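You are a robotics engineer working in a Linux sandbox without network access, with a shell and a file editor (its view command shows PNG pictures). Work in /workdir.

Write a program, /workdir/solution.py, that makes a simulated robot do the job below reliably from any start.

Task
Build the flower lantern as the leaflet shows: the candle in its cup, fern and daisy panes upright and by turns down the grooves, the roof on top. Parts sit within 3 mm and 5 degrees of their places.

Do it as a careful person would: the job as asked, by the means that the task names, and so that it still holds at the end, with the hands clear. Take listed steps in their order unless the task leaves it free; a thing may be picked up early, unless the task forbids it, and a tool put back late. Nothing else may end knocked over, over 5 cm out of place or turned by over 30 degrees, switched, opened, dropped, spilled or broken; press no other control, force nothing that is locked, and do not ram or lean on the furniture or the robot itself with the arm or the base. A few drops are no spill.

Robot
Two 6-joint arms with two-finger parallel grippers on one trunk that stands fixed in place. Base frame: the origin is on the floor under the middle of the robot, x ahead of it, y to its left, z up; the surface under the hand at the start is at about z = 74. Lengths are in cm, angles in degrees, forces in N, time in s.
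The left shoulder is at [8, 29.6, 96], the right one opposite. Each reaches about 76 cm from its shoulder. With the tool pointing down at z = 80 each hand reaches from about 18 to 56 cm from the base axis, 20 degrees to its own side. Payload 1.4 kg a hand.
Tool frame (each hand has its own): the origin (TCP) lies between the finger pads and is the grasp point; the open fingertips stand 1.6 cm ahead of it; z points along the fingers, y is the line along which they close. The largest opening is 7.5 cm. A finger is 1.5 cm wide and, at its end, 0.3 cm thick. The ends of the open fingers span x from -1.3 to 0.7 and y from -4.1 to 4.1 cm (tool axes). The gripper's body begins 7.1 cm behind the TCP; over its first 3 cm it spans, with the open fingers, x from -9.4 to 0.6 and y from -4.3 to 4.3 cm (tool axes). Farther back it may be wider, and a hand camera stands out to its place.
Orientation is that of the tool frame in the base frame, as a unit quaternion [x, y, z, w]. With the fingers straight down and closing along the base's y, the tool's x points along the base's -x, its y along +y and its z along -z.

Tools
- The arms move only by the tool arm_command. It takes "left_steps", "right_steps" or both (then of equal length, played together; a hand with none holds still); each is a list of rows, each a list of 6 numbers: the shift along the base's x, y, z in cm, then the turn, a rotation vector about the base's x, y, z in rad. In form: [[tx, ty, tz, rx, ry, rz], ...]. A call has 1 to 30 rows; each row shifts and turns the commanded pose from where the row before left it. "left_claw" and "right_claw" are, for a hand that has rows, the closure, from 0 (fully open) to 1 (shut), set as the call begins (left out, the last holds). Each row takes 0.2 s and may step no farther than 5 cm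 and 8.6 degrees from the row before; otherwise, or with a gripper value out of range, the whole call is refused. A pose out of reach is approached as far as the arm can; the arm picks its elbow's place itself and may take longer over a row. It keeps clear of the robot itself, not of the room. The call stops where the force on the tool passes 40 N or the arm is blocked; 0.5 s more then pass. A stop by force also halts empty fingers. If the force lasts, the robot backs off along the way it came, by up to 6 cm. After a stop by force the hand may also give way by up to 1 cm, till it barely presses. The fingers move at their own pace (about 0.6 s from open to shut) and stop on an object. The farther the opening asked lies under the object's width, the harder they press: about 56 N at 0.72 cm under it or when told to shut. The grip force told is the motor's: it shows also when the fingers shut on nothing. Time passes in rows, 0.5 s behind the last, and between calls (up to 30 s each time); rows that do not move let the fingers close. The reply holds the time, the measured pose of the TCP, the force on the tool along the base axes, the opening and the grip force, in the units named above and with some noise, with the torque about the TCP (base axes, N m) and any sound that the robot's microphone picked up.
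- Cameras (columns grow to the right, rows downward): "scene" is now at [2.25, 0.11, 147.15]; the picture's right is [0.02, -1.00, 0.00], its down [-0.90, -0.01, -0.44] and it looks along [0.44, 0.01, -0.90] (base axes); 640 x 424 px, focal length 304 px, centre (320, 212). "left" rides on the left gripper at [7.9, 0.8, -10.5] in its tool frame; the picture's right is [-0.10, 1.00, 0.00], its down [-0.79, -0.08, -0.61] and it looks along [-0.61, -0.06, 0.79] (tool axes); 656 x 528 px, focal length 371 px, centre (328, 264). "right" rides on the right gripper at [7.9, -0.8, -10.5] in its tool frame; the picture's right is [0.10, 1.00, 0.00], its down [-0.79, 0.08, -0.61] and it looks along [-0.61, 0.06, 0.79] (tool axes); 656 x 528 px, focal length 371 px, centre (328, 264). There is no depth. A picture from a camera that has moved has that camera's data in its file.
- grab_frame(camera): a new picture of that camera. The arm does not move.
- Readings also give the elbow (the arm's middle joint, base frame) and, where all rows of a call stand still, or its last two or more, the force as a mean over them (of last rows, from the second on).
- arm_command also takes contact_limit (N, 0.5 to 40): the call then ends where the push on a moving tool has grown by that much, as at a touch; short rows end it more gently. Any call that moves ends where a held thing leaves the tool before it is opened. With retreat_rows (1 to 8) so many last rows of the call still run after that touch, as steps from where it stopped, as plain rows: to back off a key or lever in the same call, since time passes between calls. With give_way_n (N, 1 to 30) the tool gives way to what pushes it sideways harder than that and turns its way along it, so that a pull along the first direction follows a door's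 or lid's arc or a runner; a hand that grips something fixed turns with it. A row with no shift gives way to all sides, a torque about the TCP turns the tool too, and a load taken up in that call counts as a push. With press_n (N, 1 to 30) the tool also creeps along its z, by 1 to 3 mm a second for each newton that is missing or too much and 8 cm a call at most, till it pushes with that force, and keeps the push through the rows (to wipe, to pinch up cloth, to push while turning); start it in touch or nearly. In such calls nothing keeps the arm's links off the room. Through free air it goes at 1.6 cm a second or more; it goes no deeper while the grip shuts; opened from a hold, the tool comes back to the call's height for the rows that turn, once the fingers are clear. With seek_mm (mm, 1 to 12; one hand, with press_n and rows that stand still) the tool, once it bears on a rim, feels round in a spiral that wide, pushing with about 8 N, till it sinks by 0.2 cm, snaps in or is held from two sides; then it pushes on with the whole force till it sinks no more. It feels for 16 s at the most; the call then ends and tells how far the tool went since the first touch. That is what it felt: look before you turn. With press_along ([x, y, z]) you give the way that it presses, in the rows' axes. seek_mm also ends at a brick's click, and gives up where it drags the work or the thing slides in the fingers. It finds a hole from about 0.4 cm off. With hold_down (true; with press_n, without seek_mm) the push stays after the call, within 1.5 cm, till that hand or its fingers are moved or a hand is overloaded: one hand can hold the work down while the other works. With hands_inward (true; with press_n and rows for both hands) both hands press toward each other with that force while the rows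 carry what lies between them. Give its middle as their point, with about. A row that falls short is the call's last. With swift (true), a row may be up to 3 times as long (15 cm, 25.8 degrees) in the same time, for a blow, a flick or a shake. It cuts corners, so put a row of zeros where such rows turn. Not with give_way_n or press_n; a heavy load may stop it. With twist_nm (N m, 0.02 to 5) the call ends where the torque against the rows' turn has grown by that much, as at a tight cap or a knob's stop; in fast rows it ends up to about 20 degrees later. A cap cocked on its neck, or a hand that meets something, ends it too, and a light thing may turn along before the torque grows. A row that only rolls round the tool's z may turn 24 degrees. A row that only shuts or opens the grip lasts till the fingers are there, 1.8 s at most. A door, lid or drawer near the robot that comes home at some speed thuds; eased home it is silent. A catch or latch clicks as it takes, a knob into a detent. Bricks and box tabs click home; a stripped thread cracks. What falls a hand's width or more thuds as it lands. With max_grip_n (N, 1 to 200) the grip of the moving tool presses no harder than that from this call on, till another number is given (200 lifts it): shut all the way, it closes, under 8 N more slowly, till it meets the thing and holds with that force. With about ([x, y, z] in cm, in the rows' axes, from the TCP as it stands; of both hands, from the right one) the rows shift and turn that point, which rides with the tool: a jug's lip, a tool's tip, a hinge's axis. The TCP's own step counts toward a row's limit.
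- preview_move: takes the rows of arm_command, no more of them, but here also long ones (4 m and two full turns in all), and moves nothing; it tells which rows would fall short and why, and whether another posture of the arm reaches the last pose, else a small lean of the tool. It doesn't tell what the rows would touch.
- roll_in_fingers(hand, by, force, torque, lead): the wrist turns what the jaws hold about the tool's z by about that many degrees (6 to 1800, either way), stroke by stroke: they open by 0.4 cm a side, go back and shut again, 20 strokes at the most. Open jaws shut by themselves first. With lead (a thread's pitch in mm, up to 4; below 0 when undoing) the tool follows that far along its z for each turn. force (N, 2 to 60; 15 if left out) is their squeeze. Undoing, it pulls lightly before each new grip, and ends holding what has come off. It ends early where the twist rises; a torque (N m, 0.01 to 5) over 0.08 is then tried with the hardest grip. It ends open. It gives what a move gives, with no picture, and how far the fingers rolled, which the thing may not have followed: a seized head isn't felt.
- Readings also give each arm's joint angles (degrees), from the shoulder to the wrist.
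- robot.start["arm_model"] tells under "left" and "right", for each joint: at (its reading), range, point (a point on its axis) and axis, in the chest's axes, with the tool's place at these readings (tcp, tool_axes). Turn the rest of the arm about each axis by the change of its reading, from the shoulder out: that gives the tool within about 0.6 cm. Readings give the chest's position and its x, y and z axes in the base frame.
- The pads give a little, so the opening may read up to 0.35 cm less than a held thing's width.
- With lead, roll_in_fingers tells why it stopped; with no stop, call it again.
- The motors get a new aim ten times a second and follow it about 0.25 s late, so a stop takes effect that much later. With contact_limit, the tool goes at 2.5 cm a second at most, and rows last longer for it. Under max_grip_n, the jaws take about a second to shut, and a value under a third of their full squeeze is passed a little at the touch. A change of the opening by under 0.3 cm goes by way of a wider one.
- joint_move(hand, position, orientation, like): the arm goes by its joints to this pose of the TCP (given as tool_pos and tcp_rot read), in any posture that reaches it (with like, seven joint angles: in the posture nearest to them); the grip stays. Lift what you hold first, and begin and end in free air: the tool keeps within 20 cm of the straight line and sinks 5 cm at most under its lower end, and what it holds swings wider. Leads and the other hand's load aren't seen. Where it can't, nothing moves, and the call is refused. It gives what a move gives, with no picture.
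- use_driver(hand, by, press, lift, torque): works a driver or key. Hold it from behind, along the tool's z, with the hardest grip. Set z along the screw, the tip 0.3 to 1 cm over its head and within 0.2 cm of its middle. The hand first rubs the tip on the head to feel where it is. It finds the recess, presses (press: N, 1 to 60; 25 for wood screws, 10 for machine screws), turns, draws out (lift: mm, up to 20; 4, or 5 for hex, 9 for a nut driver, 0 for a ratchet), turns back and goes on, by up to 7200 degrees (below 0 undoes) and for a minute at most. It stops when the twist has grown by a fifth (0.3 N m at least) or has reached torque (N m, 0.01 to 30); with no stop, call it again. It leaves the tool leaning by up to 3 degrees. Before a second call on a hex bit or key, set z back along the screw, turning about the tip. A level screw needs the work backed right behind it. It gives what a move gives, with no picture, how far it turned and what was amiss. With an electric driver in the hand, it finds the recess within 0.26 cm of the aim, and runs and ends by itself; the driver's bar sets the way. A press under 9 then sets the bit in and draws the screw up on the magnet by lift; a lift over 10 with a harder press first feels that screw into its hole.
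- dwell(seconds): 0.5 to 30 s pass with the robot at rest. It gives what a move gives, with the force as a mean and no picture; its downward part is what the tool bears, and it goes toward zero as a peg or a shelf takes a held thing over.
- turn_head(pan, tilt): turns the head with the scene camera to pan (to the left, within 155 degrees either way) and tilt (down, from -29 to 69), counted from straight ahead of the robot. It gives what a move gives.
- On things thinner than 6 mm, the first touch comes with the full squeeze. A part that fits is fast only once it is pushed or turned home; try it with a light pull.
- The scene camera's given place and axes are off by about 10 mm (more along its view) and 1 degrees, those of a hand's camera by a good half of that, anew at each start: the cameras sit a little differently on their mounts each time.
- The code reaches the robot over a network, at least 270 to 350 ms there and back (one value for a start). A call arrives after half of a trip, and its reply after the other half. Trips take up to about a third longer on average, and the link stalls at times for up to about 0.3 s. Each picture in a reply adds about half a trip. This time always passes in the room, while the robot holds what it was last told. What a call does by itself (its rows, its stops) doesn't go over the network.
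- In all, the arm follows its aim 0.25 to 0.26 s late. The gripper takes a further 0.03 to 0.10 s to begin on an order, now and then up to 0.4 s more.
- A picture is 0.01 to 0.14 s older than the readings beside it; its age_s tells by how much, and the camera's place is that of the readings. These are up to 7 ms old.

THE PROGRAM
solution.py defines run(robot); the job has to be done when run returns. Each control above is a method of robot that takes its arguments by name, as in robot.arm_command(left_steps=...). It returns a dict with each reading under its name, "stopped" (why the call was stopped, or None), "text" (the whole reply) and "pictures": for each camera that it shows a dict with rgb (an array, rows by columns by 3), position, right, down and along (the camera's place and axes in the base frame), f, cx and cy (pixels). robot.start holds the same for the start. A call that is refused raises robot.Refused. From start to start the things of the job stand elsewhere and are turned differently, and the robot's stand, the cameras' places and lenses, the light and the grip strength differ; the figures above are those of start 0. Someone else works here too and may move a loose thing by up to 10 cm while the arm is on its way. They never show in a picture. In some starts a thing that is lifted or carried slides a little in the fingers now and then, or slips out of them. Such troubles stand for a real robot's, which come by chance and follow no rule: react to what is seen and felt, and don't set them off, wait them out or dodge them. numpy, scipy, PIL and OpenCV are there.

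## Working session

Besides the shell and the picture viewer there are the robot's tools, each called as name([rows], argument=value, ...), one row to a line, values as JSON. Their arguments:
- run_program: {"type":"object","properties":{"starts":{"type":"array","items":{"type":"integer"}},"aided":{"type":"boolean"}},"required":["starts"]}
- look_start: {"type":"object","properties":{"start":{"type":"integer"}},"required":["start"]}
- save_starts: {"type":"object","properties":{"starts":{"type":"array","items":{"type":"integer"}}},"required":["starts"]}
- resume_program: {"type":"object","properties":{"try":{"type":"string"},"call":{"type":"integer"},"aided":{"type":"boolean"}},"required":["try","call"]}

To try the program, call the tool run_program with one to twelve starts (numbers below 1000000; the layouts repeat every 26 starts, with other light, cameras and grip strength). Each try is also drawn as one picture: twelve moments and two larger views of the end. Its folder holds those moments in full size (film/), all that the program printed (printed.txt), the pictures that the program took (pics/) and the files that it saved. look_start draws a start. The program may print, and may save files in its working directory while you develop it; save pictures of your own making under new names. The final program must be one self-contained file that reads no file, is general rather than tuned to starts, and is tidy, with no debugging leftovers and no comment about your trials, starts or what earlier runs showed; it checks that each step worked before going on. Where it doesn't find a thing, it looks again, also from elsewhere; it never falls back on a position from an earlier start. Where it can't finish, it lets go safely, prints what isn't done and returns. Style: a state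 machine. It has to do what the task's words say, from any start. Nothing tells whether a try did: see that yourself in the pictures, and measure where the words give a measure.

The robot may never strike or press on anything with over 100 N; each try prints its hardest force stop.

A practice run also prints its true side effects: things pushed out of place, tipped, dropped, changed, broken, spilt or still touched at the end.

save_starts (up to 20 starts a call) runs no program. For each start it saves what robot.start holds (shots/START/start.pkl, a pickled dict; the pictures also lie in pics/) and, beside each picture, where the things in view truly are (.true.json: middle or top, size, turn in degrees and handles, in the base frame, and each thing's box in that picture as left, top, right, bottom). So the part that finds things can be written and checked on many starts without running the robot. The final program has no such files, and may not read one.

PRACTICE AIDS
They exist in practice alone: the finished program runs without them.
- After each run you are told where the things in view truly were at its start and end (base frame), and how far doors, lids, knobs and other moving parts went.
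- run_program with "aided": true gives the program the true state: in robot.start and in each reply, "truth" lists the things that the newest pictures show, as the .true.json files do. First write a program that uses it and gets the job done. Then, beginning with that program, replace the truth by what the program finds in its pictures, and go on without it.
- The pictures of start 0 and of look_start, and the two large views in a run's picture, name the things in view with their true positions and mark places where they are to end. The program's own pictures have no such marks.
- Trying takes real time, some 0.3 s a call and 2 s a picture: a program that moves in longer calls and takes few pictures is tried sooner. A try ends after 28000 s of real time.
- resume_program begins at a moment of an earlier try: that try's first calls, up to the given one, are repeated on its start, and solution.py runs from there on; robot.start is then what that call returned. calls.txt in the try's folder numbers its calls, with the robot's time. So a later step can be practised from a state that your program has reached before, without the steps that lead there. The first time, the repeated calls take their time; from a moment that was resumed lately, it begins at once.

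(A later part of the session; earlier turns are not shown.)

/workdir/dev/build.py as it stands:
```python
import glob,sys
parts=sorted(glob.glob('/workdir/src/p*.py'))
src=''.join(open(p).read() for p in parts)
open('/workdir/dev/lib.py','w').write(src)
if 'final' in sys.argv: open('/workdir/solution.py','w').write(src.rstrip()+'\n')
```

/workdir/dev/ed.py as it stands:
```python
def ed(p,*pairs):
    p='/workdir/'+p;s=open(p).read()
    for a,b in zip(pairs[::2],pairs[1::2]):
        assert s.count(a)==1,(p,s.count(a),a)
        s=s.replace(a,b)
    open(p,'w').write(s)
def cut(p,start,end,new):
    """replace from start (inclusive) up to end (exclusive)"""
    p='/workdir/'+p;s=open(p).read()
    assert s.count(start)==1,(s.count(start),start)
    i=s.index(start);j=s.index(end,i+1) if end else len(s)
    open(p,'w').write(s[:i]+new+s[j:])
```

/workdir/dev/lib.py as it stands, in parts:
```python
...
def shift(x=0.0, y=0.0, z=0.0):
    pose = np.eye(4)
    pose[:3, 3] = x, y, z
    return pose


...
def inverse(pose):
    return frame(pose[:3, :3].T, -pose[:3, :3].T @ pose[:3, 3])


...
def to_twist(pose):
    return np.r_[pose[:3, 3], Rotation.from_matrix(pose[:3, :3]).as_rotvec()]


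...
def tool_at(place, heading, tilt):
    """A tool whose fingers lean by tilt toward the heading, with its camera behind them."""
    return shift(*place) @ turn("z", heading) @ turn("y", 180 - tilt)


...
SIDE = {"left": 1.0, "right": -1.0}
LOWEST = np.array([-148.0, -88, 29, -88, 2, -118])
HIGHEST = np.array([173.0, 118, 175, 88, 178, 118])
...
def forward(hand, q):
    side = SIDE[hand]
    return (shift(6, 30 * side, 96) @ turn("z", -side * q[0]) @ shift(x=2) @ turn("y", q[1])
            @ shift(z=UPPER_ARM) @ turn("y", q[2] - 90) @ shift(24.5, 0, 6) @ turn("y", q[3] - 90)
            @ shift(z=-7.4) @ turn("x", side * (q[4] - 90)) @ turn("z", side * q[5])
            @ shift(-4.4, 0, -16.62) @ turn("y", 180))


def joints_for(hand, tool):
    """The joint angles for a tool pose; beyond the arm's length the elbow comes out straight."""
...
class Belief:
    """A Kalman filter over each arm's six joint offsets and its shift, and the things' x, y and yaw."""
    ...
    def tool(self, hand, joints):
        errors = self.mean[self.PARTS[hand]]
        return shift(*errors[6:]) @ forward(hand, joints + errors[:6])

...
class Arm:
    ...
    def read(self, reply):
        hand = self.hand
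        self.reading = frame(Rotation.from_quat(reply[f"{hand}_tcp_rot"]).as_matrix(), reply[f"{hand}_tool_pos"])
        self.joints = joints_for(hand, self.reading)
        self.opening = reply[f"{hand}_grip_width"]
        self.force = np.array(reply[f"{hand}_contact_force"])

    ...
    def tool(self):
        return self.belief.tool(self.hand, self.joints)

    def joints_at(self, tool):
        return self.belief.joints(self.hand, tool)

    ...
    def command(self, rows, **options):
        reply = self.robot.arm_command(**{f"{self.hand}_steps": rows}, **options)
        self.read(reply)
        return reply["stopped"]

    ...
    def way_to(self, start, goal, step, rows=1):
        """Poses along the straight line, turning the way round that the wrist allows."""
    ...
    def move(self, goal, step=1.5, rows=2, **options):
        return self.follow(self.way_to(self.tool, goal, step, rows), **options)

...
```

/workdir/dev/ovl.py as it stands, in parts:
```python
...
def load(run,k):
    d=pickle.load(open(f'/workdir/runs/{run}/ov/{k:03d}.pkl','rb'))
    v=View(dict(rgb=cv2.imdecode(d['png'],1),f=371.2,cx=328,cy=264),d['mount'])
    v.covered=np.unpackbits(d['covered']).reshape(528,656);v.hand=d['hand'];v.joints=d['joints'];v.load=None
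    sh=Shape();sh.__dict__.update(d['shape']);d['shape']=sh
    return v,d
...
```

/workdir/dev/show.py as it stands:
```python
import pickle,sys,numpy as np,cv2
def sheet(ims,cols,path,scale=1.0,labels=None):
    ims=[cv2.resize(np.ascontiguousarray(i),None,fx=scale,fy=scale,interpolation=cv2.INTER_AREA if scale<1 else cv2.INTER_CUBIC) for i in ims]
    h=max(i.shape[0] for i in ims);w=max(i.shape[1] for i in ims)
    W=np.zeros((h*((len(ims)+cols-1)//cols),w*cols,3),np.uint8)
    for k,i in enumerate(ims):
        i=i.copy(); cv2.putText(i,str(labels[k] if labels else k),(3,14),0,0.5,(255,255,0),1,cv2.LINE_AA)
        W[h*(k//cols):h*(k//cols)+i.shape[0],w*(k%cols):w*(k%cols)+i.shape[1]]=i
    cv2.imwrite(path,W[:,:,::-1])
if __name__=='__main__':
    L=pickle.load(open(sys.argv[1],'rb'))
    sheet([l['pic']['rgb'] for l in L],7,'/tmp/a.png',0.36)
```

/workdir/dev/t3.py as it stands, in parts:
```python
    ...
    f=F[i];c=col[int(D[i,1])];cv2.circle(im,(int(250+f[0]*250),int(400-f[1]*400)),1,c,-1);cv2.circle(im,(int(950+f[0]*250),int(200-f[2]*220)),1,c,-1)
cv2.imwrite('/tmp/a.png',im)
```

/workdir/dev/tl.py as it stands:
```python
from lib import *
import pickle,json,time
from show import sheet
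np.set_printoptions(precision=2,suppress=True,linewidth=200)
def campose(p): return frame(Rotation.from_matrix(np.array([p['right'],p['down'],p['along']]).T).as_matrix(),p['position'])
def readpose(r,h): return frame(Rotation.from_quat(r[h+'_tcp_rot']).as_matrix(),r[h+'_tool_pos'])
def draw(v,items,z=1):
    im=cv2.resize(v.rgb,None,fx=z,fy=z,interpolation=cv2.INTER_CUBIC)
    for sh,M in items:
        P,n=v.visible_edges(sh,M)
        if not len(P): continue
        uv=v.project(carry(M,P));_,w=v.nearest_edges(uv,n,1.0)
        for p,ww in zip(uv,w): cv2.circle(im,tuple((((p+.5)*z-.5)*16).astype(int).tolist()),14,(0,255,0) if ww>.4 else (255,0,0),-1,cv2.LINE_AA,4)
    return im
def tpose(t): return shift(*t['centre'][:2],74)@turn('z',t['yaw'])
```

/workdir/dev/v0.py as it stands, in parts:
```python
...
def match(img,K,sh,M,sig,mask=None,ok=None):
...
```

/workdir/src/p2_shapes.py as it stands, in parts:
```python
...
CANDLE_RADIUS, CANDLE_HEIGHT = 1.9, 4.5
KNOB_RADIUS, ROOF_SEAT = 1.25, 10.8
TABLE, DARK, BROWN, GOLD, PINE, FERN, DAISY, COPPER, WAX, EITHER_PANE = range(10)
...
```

```bash
cd /workdir/dev; export OMP_NUM_THREADS=1 OPENBLAS_NUM_THREADS=1; cat > m13.py <<'E'
from tl import *
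from scipy.optimize import least_squares
D=[]
for st in(4,9,1):
    for h,pos,rec in pickle.load(open(f'../runs/012_start{st}/fr.pkl','rb')):
        A,J1,J2=(np.array([r[i] for r in rec]) for i in range(3));D.append((st,h,pos,A,J1,J2))
def dahl(z,dq,s): 
    g=np.sign(dq);return g+(z-g)*np.exp(-abs(dq)/s)
def lin(z,dq,s): return np.clip(z+dq/s,-1,1)
# inverse prediction error: given measured dq, the aim step the model would have asked
def err(p,j,model,sets):
    F,s=p;out=[]
    for st,h,pos,A,J1,J2 in sets:
        z=0
        for i in range(1,len(A)):
            dq=J2[i,j]-J2[i-1,j];da=A[i,j]-A[i-1,j]
            g=np.linspace(-2,2,801);need=g+F*(model(z,g,s)-z);pred=np.interp(da,need,g)
            if i>4: out.append(pred-dq)
            z=model(z,dq,s)
    return np.array(out)
for j in range(6):
    line=f'J{j+1}'
    for model in(dahl,lin):
        r=least_squares(err,[.4,.2],args=(j,model,D),bounds=([0,.005],[3,3]),diff_step=1e-2)
        line+=f' | {model.__name__} F{r.x[0]:.2f} s{r.x[1]:.3f} e{r.fun.std():.3f}'
    print(line)
    print('    ',*[f"{least_squares(err,[.4,.2],args=(j,dahl,[d]),bounds=([0,.005],[3,3]),diff_step=1e-2).x}" for d in D[::2]])
E
python3 m13.py
```

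```text
J1 | dahl F0.28 s0.170 e0.133 | lin F0.27 s0.161 e0.133
     [0.23 0.14] [0.3  0.15] [0.31 0.23] [0.27 0.26] [0.31 0.16] [0.3 0.2] [0.23 0.15] [0.25 0.13] [0.32 0.25]
J2 | dahl F1.03 s0.237 e0.230 | lin F0.80 s0.141 e0.254
     [0.66 0.22] [2.9  0.57] [1.56 0.2 ] [0.49 0.09] [1.17 0.14] [2.36 0.26] [0.73 0.2 ] [3.   0.84] [3.   0.33]
J3 | dahl F0.56 s0.217 e0.298 | lin F0.46 s0.180 e0.315
     [1.23 0.41] [0.35 0.01] [3.   2.31] [1.94 0.3 ] [0.31 0.15] [0.7  0.27] [0.6  0.14] [0.52 0.32] [0.32 0.16]
J4 | dahl F1.91 s1.807 e0.277 | lin F0.33 s0.103 e0.289
     [0.39 0.15] [0.45 0.19] [0.85 0.2 ] [0.31 0.14] [0.22 0.07] [3.   1.64] [0.3 0.1] [0.33 0.08] [3.   2.08]
J5 | dahl F0.42 s0.187 e0.194 | lin F0.36 s0.161 e0.204
     [0.46 0.15] [0.45 0.15] [0.29 0.05] [0.38 0.19] [0.47 0.27] [0.34 0.09] [0.41 0.25] [0.62 0.33] [0.44 0.1 ]
J6 | dahl F0.31 s0.135 e0.206 | lin F0.29 s0.143 e0.216
     [0.4  0.28] [0.4  0.14] [0.31 0.08] [0.45 0.43] [0.31 0.18] [0.52 0.24] [0.25 0.12] [0.26 0.1 ] [0.36 0.17]
```

```bash
cd /workdir/dev; export OMP_NUM_THREADS=1 OPENBLAS_NUM_THREADS=1; cat > m14.py <<'E'
from tl import *
D=[]
for st in(4,9,1):
    for h,pos,rec in pickle.load(open(f'../runs/012_start{st}/fr.pkl','rb')):
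        A,J1,J2=(np.array([r[i] for r in rec]) for i in range(3));D.append((st,h,pos,A,J1,J2))
W=np.full((900,1500,3),255,np.uint8)
for r,d in enumerate(D[0:18:4]):
    st,h,pos,A,J1,J2=d
    for j in range(6):
        x0,y0=250*j+125,180*r+90
        cv2.line(W,(x0-120,y0),(x0+120,y0),(200,200,200));cv2.putText(W,f'{st}{h[0]}{pos[0]} J{j+1}',(x0-120,y0-75),0,.4,(0,0,0))
        q=J2[:,j]-J2[:,j].mean();res=A[:,j]-J2[:,j]
        P=np.c_[x0+q*55,y0-res*55].astype(np.int32)
        cv2.polylines(W,[P],False,(255,150,150),1,cv2.LINE_AA)
        for i in range(1,len(P)): cv2.circle(W,tuple(P[i].tolist()),2,(0,0,255) if A[i,j]>A[i-1,j] else (255,0,0),-1)
cv2.imwrite('/tmp/a.png',W)
E
python3 m14.py
```

```text
(no output)
```

View /tmp/a.png

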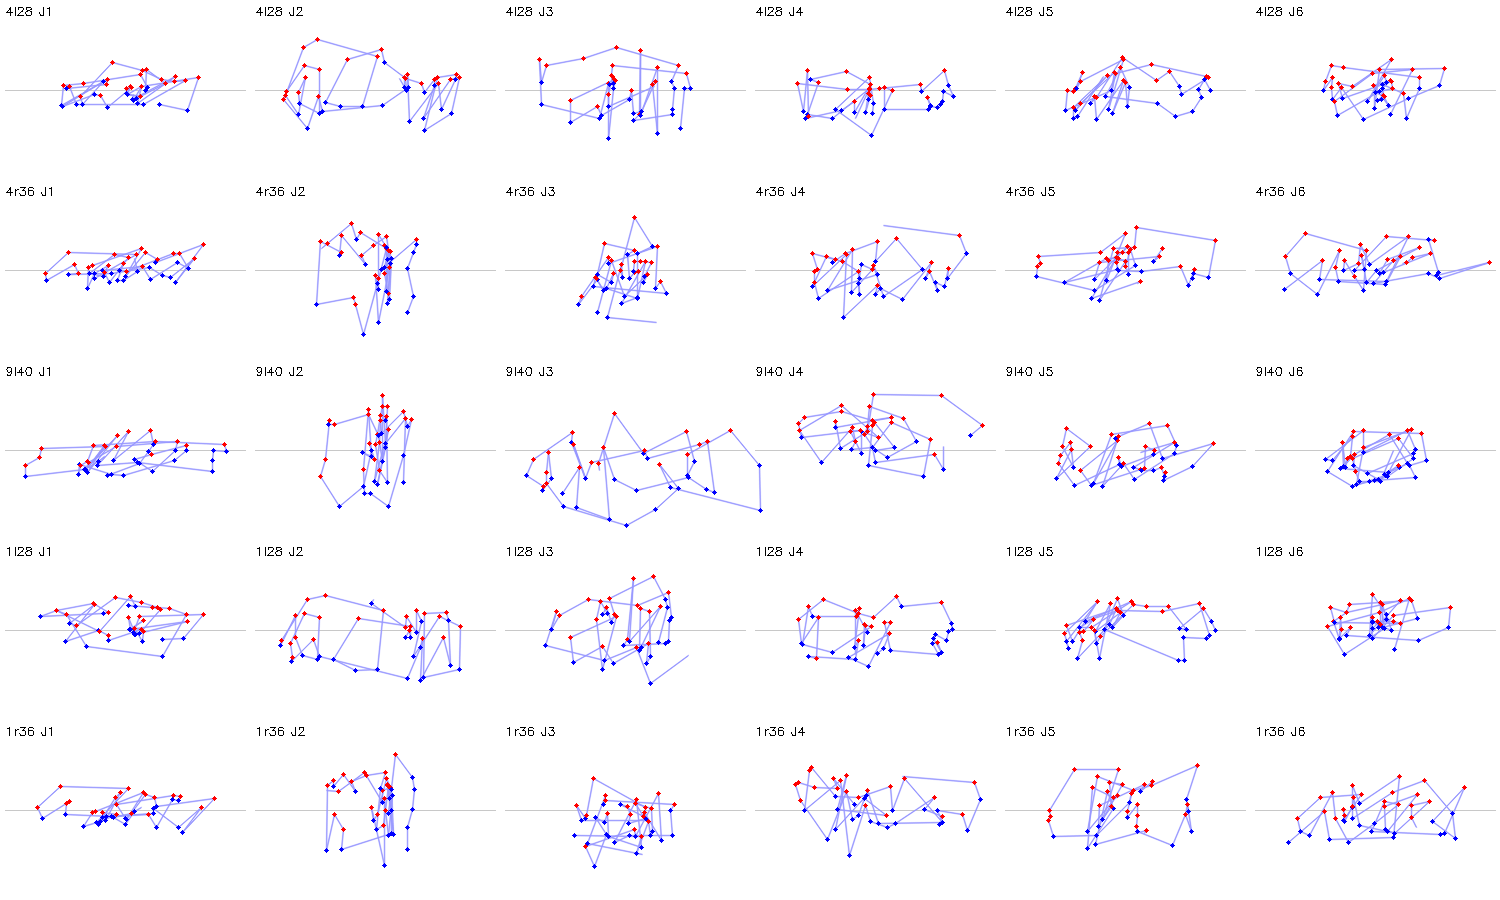

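```bash
cd /workdir/dev; export OMP_NUM_THREADS=1 OPENBLAS_NUM_THREADS=1; cat > m15.py <<'E'
from tl import *
from scipy.optimize import least_squares
D=[]
for st in(4,9,1):
    for h,pos,rec in pickle.load(open(f'../runs/012_start{st}/fr.pkl','rb')):
        A,J1,J2=(np.array([r[i] for r in rec]) for i in range(3));D.append((st,h,pos,A,J1,J2))
W=np.full((900,1500,3),255,np.uint8)
for r,d in enumerate(D[0:18:4]):
    st,h,pos,A,J1,J2=d
    for j in range(6):
        x0,y0=250*j+125,180*r+90
        cv2.line(W,(x0-120,y0),(x0+120,y0),(200,200,200));cv2.line(W,(x0,y0-80),(x0,y0+80),(200,200,200));cv2.putText(W,f'{st}{h[0]}{pos[0]} J{j+1}',(x0-120,y0-75),0,.4,(0,0,0))
        e=A[1:,j]-J2[:-1,j];dq=J1[1:,j]-J2[:-1,j]
        P=np.c_[x0+e*60,y0-dq*60].astype(np.int32)
        for i in range(len(P)): cv2.circle(W,tuple(P[i].tolist()),2,(0,0,255) if A[i+1,j]>A[i,j] else (255,0,0),-1)
cv2.imwrite('/tmp/a.png',W)
E=[]
for st,h,pos,A,J1,J2 in D:
    R=[]
    for j in range(6):
        e=A[1:,j]-J2[:-1,j];dq=J1[1:,j]-J2[:-1,j]
        def f(p): x=e-p[0];return x-(1-p[2])*np.clip(x,-p[1],p[1])-dq
        R.append(least_squares(f,[0,.3,0.2]).fun)
    R=np.array(R).T;E.append(R)
    q=J2.mean(0);Jc=np.array([(to_twist(forward(h,q+1e-3*np.eye(6)[j])@inverse(forward(h,q)))[3:]*57.3).tolist()+list((forward(h,q+1e-3*np.eye(6)[j])-forward(h,q))[:3,3]*10) for j in range(6)])/1e-3
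    C=R@Jc;print(st,h[0],pos,'deg',C[:,:3].std(0),'mm',C[:,3:].std(0),'indep mm',np.sqrt((R.var(0)[:,None]*Jc**2).sum(0))[3:])
E=np.vstack(E);print(np.corrcoef(E.T));print('lag1',[np.corrcoef(E[1:,j],E[:-1,j])[0,1].round(2) for j in range(6)])
E
python3 m15.py
```

```text
4 l [28, 20, 94] deg [0.11 0.16 0.09] mm [0.62 0.44 0.63] indep mm [0.76 0.54 0.68]
4 l [36, 6, 94] deg [0.12 0.14 0.12] mm [0.6  0.63 0.63] indep mm [0.92 0.84 1.03]
4 l [40, -3, 93] deg [0.16 0.14 0.12] mm [0.71 0.83 0.92] indep mm [0.98 1.   1.32]
4 r [28, 20, 94] deg [0.13 0.17 0.14] mm [0.5  0.41 0.48] indep mm [0.77 0.6  0.62]
4 r [36, 6, 94] deg [0.13 0.15 0.12] mm [0.58 0.58 0.61] indep mm [0.81 0.75 1.08]
4 r [40, -3, 93] deg [0.17 0.18 0.12] mm [0.71 0.75 1.28] indep mm [1.   1.02 1.49]
9 l [28, 20, 94] deg [0.11 0.16 0.13] mm [0.56 0.47 0.51] indep mm [0.7  0.66 0.67]
9 l [36, 6, 94] deg [0.11 0.17 0.1 ] mm [0.6  0.49 0.68] indep mm [0.87 0.82 0.94]
9 l [40, -3, 93] deg [0.16 0.16 0.11] mm [0.85 0.62 0.88] indep mm [1.   1.02 1.31]
9 r [28, 20, 94] deg [0.11 0.16 0.11] mm [0.48 0.49 0.56] indep mm [0.73 0.6  0.72]
9 r [36, 6, 94] deg [0.15 0.16 0.11] mm [0.62 0.49 0.67] indep mm [0.85 0.78 1.04]
9 r [40, -3, 93] deg [0.16 0.15 0.12] mm [0.68 0.58 0.95] indep mm [0.97 1.   1.49]
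1 l [28, 20, 94] deg [0.14 0.17 0.13] mm [0.72 0.58 0.58] indep mm [0.9  0.81 0.8 ]
1 l [36, 6, 94] deg [0.16 0.18 0.11] mm [0.86 0.59 1.01] indep mm [0.98 0.92 1.3 ]
1 l [40, -3, 93] deg [0.17 0.18 0.14] mm [0.7 0.7 1.2] indep mm [1.1  1.12 1.81]
1 r [28, 20, 94] deg [0.12 0.17 0.14] mm [0.69 0.56 0.65] indep mm [0.82 0.63 0.76]
1 r [36, 6, 94] deg [0.16 0.15 0.13] mm [0.62 0.68 0.8 ] indep mm [1.04 0.94 1.08]
1 r [40, -3, 93] deg [0.19 0.17 0.13] mm [0.67 0.75 1.1 ] indep mm [1.03 1.06 1.51]
[[ 1.    0.05 -0.    0.05  0.43  0.4 ]
 [ 0.05  1.   -0.44  0.39 -0.03  0.02]
 [-0.   -0.44  1.   -0.57  0.03 -0.  ]
 [ 0.05  0.39 -0.57  1.    0.    0.07]
 [ 0.43 -0.03  0.03  0.    1.    0.33]
 [ 0.4   0.02 -0.    0.07  0.33  1.  ]]
lag1 [np.float64(0.07), np.float64(-0.16), np.float64(-0.08), np.float64(-0.1), np.float64(-0.1), np.float64(-0.03)]
```

View /tmp/a.png

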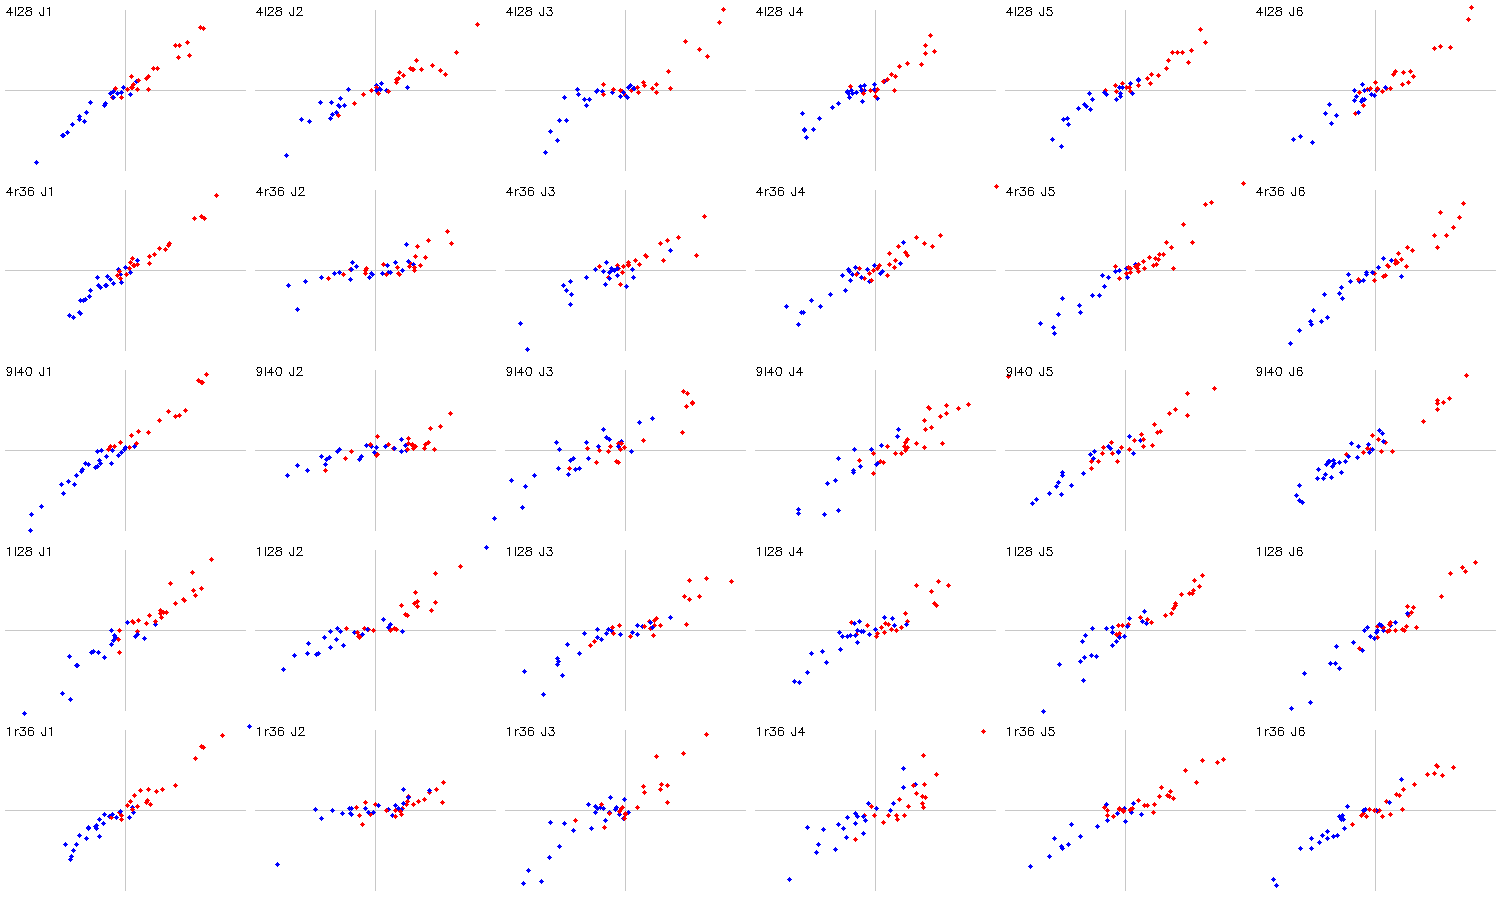

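```bash
cd /workdir/dev; export OMP_NUM_THREADS=1 OPENBLAS_NUM_THREADS=1; cat > m16.py <<'E'
from tl import *
import glob
E=[];C=[];M=[]
for f in glob.glob('../shots/*/start.pkl'):
    s=pickle.load(open(f,'rb'))
    for h in SIDE:
        q=np.delete(s[h+'_joint angles'],2);T=readpose(s,h)
        E.append(joints_for(h,T)-q);F=forward(h,q);C.append(np.r_[(T-F)[:3,3]*10,to_twist(T@inverse(F))[3:]*57.3])
        if h=='left': M.append(to_twist(inverse(F)@campose(s['pictures'][h]))[:3])
print(len(E),np.mean(E,0),np.std(E,0));print(np.mean(C,0),np.std(C,0))
print({k:v for k,v in s.items() if k not in('pictures','text','arm_model')})
print({k:v for k,v in s['pictures']['left'].items() if k!='rgb'})
E
python3 m16.py; head -c 1500 ../runs/011_start9/calls.txt
```

```text
52 [ 0.   -0.    0.02 -0.03  0.01 -0.01] [0.04 0.06 0.06 0.05 0.05 0.06]
[ 0.01  0.06 -0.09  0.   -0.02  0.  ] [0.21 0.19 0.19 0.06 0.06 0.08]
{'stopped': None, 'clock': 0.0, 'left_tool_pos': [31.96, 23.21, 97.66], 'left_tcp_rot': [0.001, 1.0, 0.003, 0.002], 'left_contact_force': [0.2, -0.5, 0.7], 'left_moment': [-0.02, 0.01, 0.01], 'left_grip_width': 7.51, 'left_finger_force': 0.0, 'left_joint angles': [12.8, 8.4, 0.0, 96.3, 75.1, 90.3, 12.6], 'left_elbow': [11.82, 28.8, 122.12], 'right_tool_pos': [26.16, -7.96, 97.68], 'right_tcp_rot': [-0.002, 1.0, 0.0, 0.003], 'right_contact_force': [-0.9, -0.9, 0.1], 'right_moment': [0.02, -0.02, 0.02], 'right_grip_width': 7.49, 'right_finger_force': 0.1, 'right_joint angles': [42.0, 12.5, 0.0, 91.4, 75.9, 90.2, 41.8], 'right_elbow': [11.58, -25.07, 121.68], 'chest position': [-0.0, 0.01, 95.99], 'chest axes': [[1.0, 0.0, 0.0], [0.0, 1.0, 0.0], [0.0, 0.0, 1.0]]}
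{'position': array([ 24.01,  23.96, 108.11]), 'right': array([0.1 , 0.99, 0.  ]), 'down': array([ 0.79, -0.08,  0.61]), 'along': array([ 0.61, -0.06, -0.79]), 'f': 371.2, 'cx': 328.0, 'cy': 264.0, 'age_s': 0.03}
1 4.5 s arm_command
2 7.4 s arm_command
3 10.5 s arm_command
4 10.8 s grab_frame
5 20.8 s arm_command
6 23.8 s arm_command
7 24.1 s grab_frame
8 30.4 s arm_command
9 33.7 s arm_command
10 34.0 s grab_frame
11 38.8 s arm_command
12 42.9 s arm_command
13 43.2 s grab_frame
14 46.7 s arm_command
15 47.0 s grab_frame
16 51.8 s arm_command
17 56.5 s arm_command
18 56.9 s grab_frame
19 60.4 s arm_command
20 60.8 s grab_frame
21 65.1 s arm_command
22 67.9 s arm_command
23 68.3 s grab_frame
24 70.1 s arm_command
25 70.5 s grab_frame
26 72.6 s arm_command
27 73.8 s arm_command
28 74.2 s grab_frame
29 76.9 s arm_command
30 77.3 s grab_frame
31 79.4 s arm_command
32 83.1 s arm_command
33 83.4 s grab_frame
34 87.3 s arm_command
35 87.7 s grab_frame
36 91.1 s arm_command
37 91.5 s grab_frame
38 96.3 s arm_command
39 97.7 s arm_command
40 99.0 s arm_command
41 99.3 s grab_frame
42 103.3 s arm_command
43 103.6 s grab_frame
44 108.7 s arm_command
45 110.1 s arm_command
46 111.8 s arm_command
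47 114.2 s arm_command
48 114.5 s grab_frame
49 121.5 s arm_command
50 122.9 s arm_command
51 123.3 s grab_frame
52 125.2 s arm_command
53 125.6 s grab_frame
54 127.6 s arm_command
55 129.0 s arm_command
56 129.4 s grab_frame
57 132.4 s arm_command
58 132.8 s grab_frame
59 135.9 s arm_command
60 137.8 s arm_command
61 139.1 s arm_command
62 142.9 s arm_command
63 146.2 s arm_command
64 149.0 s arm_command
65 151.7 s arm_command
66 152.8 s grab_frame
67 157.5 s arm_command
68 161.2 s arm_command
69 162.3 s
```

```bash
cd /workdir/runs; for r in 011_start{1,2,3,4,5,6,7,8,9,10} 010_start3; do [ -f $r/log.txt ] || continue; echo "== $r"; python3 - $r <<'E'
import sys,re
L=open(sys.argv[1]+'/log.txt').read().split('\n');cur=None
for l in L:
    if l.startswith('PLAN'): name=l.split()[1]+' '+l.split()[2][0]
    if l.startswith('ENTER'): cur=[]
    elif cur is not None and l.startswith('   off enter'): cur.append('('+' '.join(l.split()[2:5])+')')
    elif cur is not None and re.match('[A-Z]+ call|[A-Z][a-z]',l): print(name,len(cur),*cur[-6:],l.split()[0]);cur=None
E
done
```

```text
== 011_start1
candle l 2 (-0.2 0.6 10.4) (-0.0 -0.5 0.9) LOWER
rack l 4 (0.6 -1.4 100.9) (-2.0 -0.2 100.2) (-2.3 2.0 100.9) (0.4 -1.9 91.1) LOWER
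== 011_start2
candle r 2 (-0.4 0.1 11.1) (-0.7 -0.2 0.7) LOWER
rack l 2 (-0.0 0.2 98.4) (-0.8 -0.5 90.1) LOWER
rack l 4 (1.7 -1.0 103.2) (1.6 -1.5 100.3) (-0.2 -1.6 102.7) (0.2 0.4 91.5) LOWER
rack l 16 (-3.3 1.6 102.3) (-1.8 -1.3 99.9) (5.8 -0.1 101.0) (-2.7 -0.8 101.4) (2.2 -0.1 101.2) (-0.4 -0.4 92.8) LOWER
rack l 4 (-2.4 -1.0 99.7) (-2.9 -0.5 101.3) (-3.8 -0.5 103.2) (0.2 0.2 95.5) LOWER
== 011_start4
candle r 29 (2.5 -3.5 12.7) (1.0 -1.2 10.7) (4.9 -1.1 8.3) (0.6 4.2 13.3) (-0.8 2.1 12.6) (-1.9 1.8 3.1) LOWER
== 011_start5
== 011_start6
candle l 2 (0.1 0.5 11.1) (-0.6 1.1 0.9) LOWER
rack l 4 (-0.1 -1.4 103.2) (-1.9 1.0 99.1) (-2.2 1.1 100.7) (-0.5 -0.7 92.5) LOWER
rack l 7 (0.5 -2.0 102.7) (1.4 -1.3 103.4) (3.7 -1.1 98.5) (0.6 1.0 101.8) (-0.2 0.2 104.3) (1.2 -0.2 94.8) LOWER
rack l 8 (-2.4 -0.6 102.5) (-2.0 0.3 99.5) (-1.6 0.7 100.5) (5.2 1.0 101.5) (0.8 1.9 104.8) (-0.0 -0.2 88.2) LOWER
rack l 2 (-0.2 0.2 100.4) (0.1 0.3 93.2) LOWER
rack l 3 (0.9 -0.7 101.0) (1.1 -0.6 101.7) (-0.2 0.3 92.0) LOWER
rack l 3 (-1.7 -0.9 102.4) (0.4 0.1 102.8) (-0.1 0.6 90.7) LOWER
== 011_start7
== 011_start8
candle r 2 (-0.6 -0.3 10.1) (-1.1 0.3 0.5) LOWER
== 011_start9
candle l 3 (-1.5 0.1 10.3) (0.0 0.4 9.8) (0.2 -0.6 2.2) LOWER
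rack l 4 (1.3 -1.8 101.6) (-1.5 0.7 99.7) (-0.1 0.8 100.6) (1.1 -0.1 93.3) LOWER
rack l 2 (0.4 -0.1 99.5) (0.2 0.0 92.2) LOWER
rack l 4 (-2.2 0.5 99.7) (-1.3 -0.1 97.4) (-1.1 -0.7 97.7) (0.8 -0.2 93.4) LOWER
rack r 12 (-0.6 -0.2 102.3) (0.2 0.6 100.8) (1.1 1.3 97.5) (0.5 0.8 103.6) (-0.4 -0.6 100.2) (0.3 -0.8 93.6) LOWER
rack l 2 (-0.8 -0.5 100.6) (0.3 -0.0 91.8) LOWER
rack l 8 (-3.2 0.3 102.4) (-0.0 -1.3 96.2) (1.2 1.9 100.6) (-3.8 1.5 103.8) (1.7 -0.2 100.5) (1.0 -0.7 94.2) LOWER
roof r 1 (1.1 0.8 1.0) LOWER
== 011_start10
candle l 2 (0.5 0.2 11.0) (0.3 -0.0 1.4) LOWER
rack l 4 (-1.4 -2.1 98.9) (3.4 -2.3 99.4) (0.9 -1.7 102.0) (0.8 -0.4 92.6) LOWER
rack l 4 (-1.0 1.4 99.5) (-2.2 2.5 101.5) (1.1 -0.9 102.8) (1.0 0.5 93.8) LOWER
rack l 3 (-1.5 -1.2 99.4) (-0.6 0.4 97.2) (-0.8 -0.8 89.6) LOWER
rack l 4 (-3.2 0.3 102.5) (1.8 -0.2 101.6) (1.4 -0.4 101.5) (2.1 -0.4 94.0) LOWER
rack l 6 (-2.9 -0.6 102.8) (-4.1 -1.0 102.9) (3.8 -1.1 101.4) (4.1 0.5 97.6) (0.9 -0.1 101.9) (-0.9 -0.0 91.3) LOWER
rack l 2 (1.1 -0.4 100.6) (-0.4 0.0 90.3) LOWER
roof r 1 (1.4 0.3 0.2) LOWER
```

```bash
cd /workdir; export OMP_NUM_THREADS=1 OPENBLAS_NUM_THREADS=1; python3 - <<'E'
import sys;sys.path.insert(0,'dev')
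from ed import *
ed('src/p2_shapes.py','KNOB_RADIUS, ROOF_SEAT = 1.25, 10.8','KNOB_RADIUS, ROOF_SEAT = 1.25, 10.6')
E
python3 dev/build.py; cat > solution.py <<'E'
import sys; sys.path.append('/workdir/dev')
from tl import *
def dragged(drag,travel,s):
    way=np.sign(travel);return way+(drag-way)*np.exp(-abs(travel)/s)
class A2(Arm):
    F=np.array([.28,.75,.5,.38,.4,.31]);s=.17;trust=1.
    def follow(self,path,**o):
        goals=np.clip([self.joints_at(t) for t in path],LOWEST+.5,HIGHEST-.5)
        rows,last,aimed,drag=[],self.joints,forward(self.hand,self.aim),self.drag;aims=[self.aim]
        for joints in goals:
            drag,last=dragged(drag,joints-last,self.s),joints
            self.aim=joints+self.sag+self.F*drag;aims.append(self.aim)
            pose=forward(self.hand,self.aim)
            row=np.r_[pose[:3,3]-aimed[:3,3],to_twist(pose@inverse(aimed))[3:]]
            parts=max(1,math.ceil(np.linalg.norm(row[:3])/4.8),math.ceil(np.linalg.norm(row[3:])/.145))
            rows+=[(row/parts).tolist()]*parts;aimed=pose
        started=self.joints
        for first in range(0,len(rows),30): self.command(rows[first:first+30],**o)
        made=goals+np.outer(np.arange(1,len(goals)+1)/len(goals),self.joints-goals[-1])
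        for travel in np.diff(np.vstack([started,made]),axis=0): self.drag=dragged(self.drag,travel,self.s)
        trust=np.clip(self.trust+np.abs(self.joints-started).max()/10,0,1)
        self.sag=np.clip(self.sag+trust*(self.aim-self.F*self.drag-self.joints-self.sag),-1.2,1.2)
        self.rec.append((np.array(aims),started,self.joints.copy()))
        return True
def run(robot):
    B=Belief();arms={h:A2(robot,h,B) for h in SIDE};D=[];rng=np.random.default_rng(1)
    for a in arms.values(): a.rec=[]
    for h in sorted(SIDE,key=lambda h:SIDE[h]*arms[h].tool[1,3]): arms[h].travel(tool_at([30,40*SIDE[h],103],20*SIDE[h],15),100)
    F0=A2.F
    V=[(F0,.17,1),(F0,.17,.5),(F0*.6,.17,.7),(F0*[.6,1,1,.6,.6,.6],.1,.7)]
    for h,a in arms.items():
        sd=SIDE[h]
        for pos,hd,t in(([31,8,94],-20,5),([38,-2,94],-30,20)):
          for rep in range(4):
            for v,(a.F,a.s,a.trust) in enumerate(V):
                G=tool_at(np.array(pos)*[1,sd,1]+np.r_[rng.normal(size=2),0],hd*sd+rng.normal()*10,t);E=[];tip=inverse(G)@shift(*G[:3,3]-[0,0,9])
                a.follow(a.way_to(a.tool,shift(*rng.normal(size=2)*1.5,4)@G,2.6)+[shift(z=2.3)@G]);E.append(((a.tool@tip)-shift(z=2.3)@G@tip)[:3,3]*10)
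                for z,sig in((1.2,.2),(.7,.1),(.3,0),(.3,.07),(.3,0),(-.7,0)):
                    G=shift(*rng.normal(size=2)*sig,0)@G;a.move(shift(z=z)@G,.3);E.append(((a.tool@tip)-shift(z=z)@G@tip)[:3,3]*10)
                D.append((h,pos[0],v,np.array(E)))
        a.travel(tool_at([30,40*sd,103],20*sd,15),100)
    pickle.dump((D,{h:a.rec for h,a in arms.items()}),open('fr.pkl','wb'))
E
```

```text
(no output)
```

run_program(starts=[4,9])

```text
start 4: the program ran to its end; ended at 678 s after 452 calls; force stops 0; side effects: none; picture: runs/013_start4/film.png
truly, at the start (base frame, cm): lantern base middle [36.2, 7.7, 79.6], turned -90.0 degrees; battery candle middle [24.1, -4.3, 77.2], turned 134.0 degrees; fern pane middle [28.4, 35.3, 79.6], turned -123.0 degrees; daisy pane middle [24.2, 28.5, 79.6], turned -123.0 degrees; fern pane middle [29.4, 25.1, 79.6], turned -123.0 degrees; daisy pane middle [33.8, 31.7, 79.6], turned -123.0 degrees; fern pane middle [38.7, 28.5, 79.6], turned -123.0 degrees; daisy pane middle [34.3, 21.8, 79.6], turned -123.0 degrees; lantern roof middle [33.8, -17.7, 76.7], turned -90.0 degrees; pane stand middle [31.5, 28.5, 75.2], turned -123.0 degrees; letter k block middle [26.0, 51.0, 75.2], turned -85.0 degrees; letter a block middle [33.0, 51.0, 75.2], turned -87.0 degrees; leaflet middle [54.7, 8.0, 87.3], turned -90.0 degrees; locking wedge middle [26.0, 57.5, 75.0], turned -90.0 degrees; letter s block middle [33.5, 57.5, 75.2], turned -95.0 degrees; daisy block middle [40.6, 55.5, 75.2], turned -88.0 degrees
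truly, at the end (base frame, cm): lantern base middle [36.2, 7.7, 79.6], turned -90.0 degrees; battery candle middle [24.1, -4.3, 77.2], turned 134.0 degrees; fern pane middle [28.4, 35.3, 79.6], turned -123.0 degrees; daisy pane middle [24.2, 28.5, 79.6], turned -123.0 degrees; fern pane middle [29.4, 25.1, 79.6], turned -123.0 degrees; daisy pane middle [33.8, 31.7, 79.6], turned -123.0 degrees; fern pane middle [38.7, 28.5, 79.6], turned -123.0 degrees; daisy pane middle [34.3, 21.8, 79.6], turned -123.0 degrees; lantern roof middle [33.8, -17.7, 76.7], turned -90.0 degrees; letter a block middle [33.0, 51.0, 75.2], turned -87.0 degrees; letter k block middle [26.0, 51.0, 75.2], turned -85.0 degrees; pane stand middle [31.5, 28.5, 75.2], turned -123.0 degrees; letter s block middle [33.5, 57.5, 75.2], turned -95.0 degrees; locking wedge middle [26.0, 57.5, 75.0], turned -90.0 degrees; daisy block middle [40.6, 55.5, 75.2], turned -88.0 degrees; felt pad middle [30.8, -67.5, 75.4], turned -90.0 degrees

start 9: the program ran to its end; ended at 675 s after 452 calls; force stops 0; side effects: none; picture: runs/013_start9/film.png
truly, at the start (base frame, cm): lantern base middle [38.9, -6.7, 79.6], turned -97.0 degrees; battery candle middle [25.5, -19.9, 77.2], turned 119.0 degrees; fern pane middle [33.3, 20.9, 79.6], turned -84.0 degrees; daisy pane middle [34.4, 13.0, 79.6], turned -84.0 degrees; fern pane middle [40.5, 13.6, 79.6], turned -84.0 degrees; daisy pane middle [39.7, 21.6, 79.6], turned -84.0 degrees; fern pane middle [45.6, 22.1, 79.6], turned -84.0 degrees; daisy pane middle [46.4, 14.2, 79.6], turned -84.0 degrees; lantern roof middle [40.5, -27.5, 76.7], turned -90.0 degrees; locking wedge middle [31.0, 42.5, 75.0], turned -90.0 degrees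; letter k block middle [31.0, 36.0, 75.2], turned -85.0 degrees; letter s block middle [38.5, 42.5, 75.2], turned -95.0 degrees; letter a block middle [38.0, 36.0, 75.2], turned -87.0 degrees; type chase middle [40.0, 57.0, 74.7], turned -90.0 degrees; daisy block middle [45.6, 40.5, 75.2], turned -88.0 degrees; leaflet middle [59.7, -7.0, 87.3], turned -90.0 degrees
truly, at the end (base frame, cm): lantern base middle [38.9, -6.7, 79.6], turned -97.0 degrees; battery candle middle [25.5, -19.9, 77.2], turned 119.0 degrees; fern pane middle [33.3, 20.9, 79.6], turned -84.0 degrees; daisy pane middle [34.4, 13.0, 79.6], turned -84.0 degrees; fern pane middle [40.5, 13.6, 79.6], turned -84.0 degrees; daisy pane middle [39.7, 21.6, 79.6], turned -84.0 degrees; fern pane middle [45.6, 22.1, 79.6], turned -84.0 degrees; daisy pane middle [46.4, 14.2, 79.6], turned -84.0 degrees; lantern roof middle [40.5, -27.5, 76.7], turned -90.0 degrees; locking wedge middle [31.0, 42.5, 75.0], turned -90.0 degrees; letter k block middle [31.0, 36.0, 75.2], turned -85.0 degrees; letter s block middle [38.5, 42.5, 75.2], turned -95.0 degrees; letter a block middle [38.0, 36.0, 75.2], turned -87.0 degrees; daisy block middle [45.6, 40.5, 75.2], turned -88.0 degrees; type chase middle [40.0, 57.0, 74.7], turned -90.0 degrees; pane stand middle [40.0, 17.6, 75.2], turned -84.0 degrees
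```

```bash
cd /workdir/dev; export OMP_NUM_THREADS=1 OPENBLAS_NUM_THREADS=1; cat > m17.py <<'E'
from tl import *
D=[d for s in(4,9) for d in pickle.load(open(f'../runs/013_start{s}/fr.pkl','rb'))[0]]
for pos in(31,38):
  for v in range(4):
    E=np.array([d[3] for d in D if d[1]==pos and d[2]==v])
    print(pos,v,'xy',np.sqrt((E[:,:,:2]**2).mean((0,2))),'z mean',E[:,:,2].mean(0).round(1),'z sd',E[:,:,2].std(0).round(1))
E
python3 m17.py
```

```text
31 0 xy [1.7  1.48 0.81 0.74 0.84 0.93 1.55] z mean [-0.4  0.2 -0.  -1.2  0.1  0.2  0.5] z sd [1.9 1.1 2.5 2.2 1.6 1.4 1.9]
31 1 xy [1.11 1.01 0.86 0.79 0.67 0.77 1.16] z mean [ 0.1  0.   0.   0.1 -0.4 -0.3  0.6] z sd [1.8 1.6 1.8 1.9 1.2 0.7 1.2]
31 2 xy [1.29 1.13 0.52 0.61 0.87 1.01 1.52] z mean [ 0.3 -0.1  0.1  0.4 -0.8 -0.4  1.8] z sd [2.5 1.7 1.5 1.7 1.2 1.3 1.3]
31 3 xy [1.65 1.26 0.93 0.9  0.81 1.   1.17] z mean [-1.5  0.1  0.2  0.1 -1.3  0.6 -0. ] z sd [1.9 1.3 1.6 2.2 1.2 1.4 1.5]
38 0 xy [1.88 1.61 0.95 0.91 1.07 1.17 1.39] z mean [-0.  -0.  -0.1 -0.9 -0.7  1.3  0.3] z sd [3.9 2.7 2.1 3.2 3.2 3.3 3.2]
38 1 xy [1.94 1.72 1.01 0.78 0.89 0.88 1.11] z mean [-1.1  0.1  1.1  0.5 -0.8 -0.1  0.7] z sd [3.6 2.3 1.8 2.  1.8 1.6 1.9]
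38 2 xy [1.81 1.09 0.92 0.76 1.18 0.68 1.25] z mean [-2.   1.7  1.1  0.2 -1.9 -0.3  1.7] z sd [3.9 2.7 2.3 2.3 2.1 1.5 2.1]
38 3 xy [1.66 1.09 0.68 0.75 0.58 1.18 1.67] z mean [-1.8  0.7  0.5 -0.  -1.2  0.   0.4] z sd [3.5 2.4 1.3 2.1 1.6 2.9 1.6]
```

```bash
cd /workdir/dev; export OMP_NUM_THREADS=1 OPENBLAS_NUM_THREADS=1; cat > m18.py <<'E'
from tl import *
D,R=pickle.load(open(f'../runs/013_start4/fr.pkl','rb'))
r=R['left']
for i in list(range(8,22))+list(range(120,134)):
    A,q0,q1=r[i];print(i,len(A)-1,'da',A[-1]-A[0],'dq',q1-q0,'res',A[-1]-q1)
E
python3 m18.py
```

```text
8 3 da [ 2.7  -1.41 -6.87  6.55 -0.01 -2.42] dq [ 2.76  0.02 -6.89  6.41 -0.12 -2.49] res [-0.14 -0.93  0.76 -0.43 -0.34 -0.13]
9 4 da [-0.26  1.45  2.22 -2.3   0.24 -0.42] dq [ 0.02 -0.04  2.49 -2.39  0.11  0.12] res [-0.42  0.56  0.49 -0.33 -0.21 -0.67]
10 2 da [ 0.7   0.89  1.08 -1.09  0.01  0.1 ] dq [ 0.34  1.06  0.95 -0.92  0.05 -0.21] res [-0.06  0.39  0.61 -0.5  -0.26 -0.37]
11 2 da [-0.26 -1.75  0.84 -0.97 -0.14  0.36] dq [-0.34 -0.34  0.75 -0.84 -0.3   0.  ] res [ 0.02 -1.01  0.7  -0.63 -0.1  -0.01]
12 2 da [ 0.37 -0.35  0.06 -0.11  0.56  0.2 ] dq [ 0.27 -0.21 -0.06  0.04  0.28  0.03] res [ 0.11 -1.15  0.83 -0.78  0.18  0.16]
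13 2 da [-0.16 -0.13  0.14 -0.16 -0.17  0.14] dq [-0.25 -0.39  0.2  -0.19 -0.2  -0.02] res [ 0.21 -0.89  0.76 -0.75  0.2   0.33]
14 4 da [ 0.31  1.71  2.04 -2.27  0.29  0.19] dq [ 0.26  0.2   2.15 -2.39  0.17  0.01] res [ 0.25  0.62  0.65 -0.64  0.32  0.51]
15 3 da [-2.86 -0.62 -6.63  6.68 -0.83 -5.05] dq [-2.41 -1.05 -4.91  6.18 -0.19 -4.38] res [-0.2   1.05 -1.07 -0.14 -0.31 -0.16]
16 4 da [ 0.34  0.89  1.47 -1.95 -0.32 -0.25] dq [ 0.24  1.32  0.19 -1.72 -0.14 -0.  ] res [-0.1   0.61  0.21 -0.37 -0.49 -0.41]
17 2 da [-0.02 -1.26  1.95 -1.35 -0.09 -0.14] dq [-0.02  0.02  1.46 -0.97 -0.26 -0.22] res [-0.1  -0.67  0.7  -0.75 -0.31 -0.33]
18 2 da [-0.   -1.04  1.16 -1.23  0.46  0.14] dq [ 0.05 -0.68  0.87 -0.91  0.1   0.04] res [-0.15 -1.03  0.99 -1.07  0.05 -0.22]
19 2 da [-0.12  0.91  0.26 -0.3   0.14  0.01] dq [-0.08 -0.09  0.74 -0.81  0.2   0.02] res [-0.18 -0.03  0.51 -0.57 -0.01 -0.22]
20 2 da [ 0.04  0.91 -0.86  0.74 -0.28 -0.01] dq [-0.06  0.33 -0.06  0.14 -0.2   0.07] res [-0.09  0.55 -0.28  0.03 -0.09 -0.3 ]
21 3 da [ 0.13  0.37  1.98 -2.29  0.18 -0.1 ] dq [-0.01  0.44  1.08 -1.63  0.05 -0.12] res [ 0.04  0.47  0.61 -0.63  0.04 -0.28]
120 4 da [  2.22  12.59 -23.11  14.28   6.33  18.52] dq [  2.    12.73 -23.18  14.8    5.86  17.72] res [ 0.12  0.35  0.29 -0.81  0.53  0.41]
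121 4 da [-0.32 -3.23  3.09 -3.23  0.25  0.27] dq [-0.22 -2.09  2.87 -3.37  0.66  0.44] res [ 0.01 -0.79  0.51 -0.66  0.11  0.23]
122 4 da [ 0.32  0.12  1.86 -1.21 -1.07 -0.51] dq [ 0.25 -0.21  1.48 -1.14 -0.61  0.02] res [ 0.08 -0.46  0.9  -0.74 -0.36 -0.3 ]
123 3 da [-0.26  1.07  1.23 -0.96  0.64 -0.38] dq [-0.03  0.12  1.42 -1.02  0.27 -0.24] res [-0.15  0.49  0.71 -0.68  0.01 -0.44]
124 2 da [-0.01 -0.01  0.06  0.08 -0.2   0.3 ] dq [-0.15 -0.07  0.74 -0.5  -0.16  0.  ] res [-0.    0.55  0.03 -0.1  -0.03 -0.14]
125 2 da [ 0.21  0.32 -1.38  0.99  0.21  0.2 ] dq [ 0.17  0.3  -1.03  0.9   0.06  0.06] res [ 0.04  0.57 -0.33 -0.01  0.12 -0.  ]
126 4 da [-0.1  -0.92  3.47 -3.25  0.07  0.09] dq [-0.06 -0.07  2.15 -2.25 -0.03  0.05] res [ 0.01 -0.29  0.99 -1.01  0.21  0.04]
127 4 da [-2.36  1.12 -9.27  6.43 -2.77 -8.76] dq [-2.49  2.34 -9.59  6.42 -2.37 -8.46] res [ 0.13 -1.51  1.31 -1.   -0.19 -0.25]
128 3 da [-0.36 -0.27  2.3  -2.45 -1.   -0.9 ] dq [-0.19 -0.69  2.28 -2.29 -0.81 -0.57] res [-0.03 -1.09  1.33 -1.17 -0.38 -0.58]
129 3 da [ 0.27  0.88  1.45 -1.39  0.62  0.31] dq [ 0.32 -0.11  2.55 -2.14  0.3   0.06] res [-0.08 -0.1   0.23 -0.42 -0.06 -0.33]
130 2 da [-0.36  0.98 -0.33 -0.24 -0.12  0.15] dq [-0.12  0.1  -0.17 -0.24 -0.08  0.1 ] res [-0.32  0.79  0.07 -0.41 -0.09 -0.28]
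131 2 da [ 0.13  0.74 -0.52  0.48  0.14  0.14] dq [ 0.01  0.77 -0.22  0.17  0.09 -0.08] res [-0.2   0.76 -0.23 -0.1  -0.05 -0.07]
132 2 da [ 0.06 -1.05 -0.07  0.03 -0.03  0.22] dq [-0.03  0.02 -0.19  0.01 -0.05 -0.03] res [-0.11 -0.31 -0.11 -0.08 -0.03  0.18]
133 3 da [ 0.1  -0.93  3.03 -2.6   0.06  0.25] dq [ 0.09 -0.45  2.43 -2.03 -0.03  0.32] res [-0.09 -0.8   0.48 -0.65  0.05  0.11]
```

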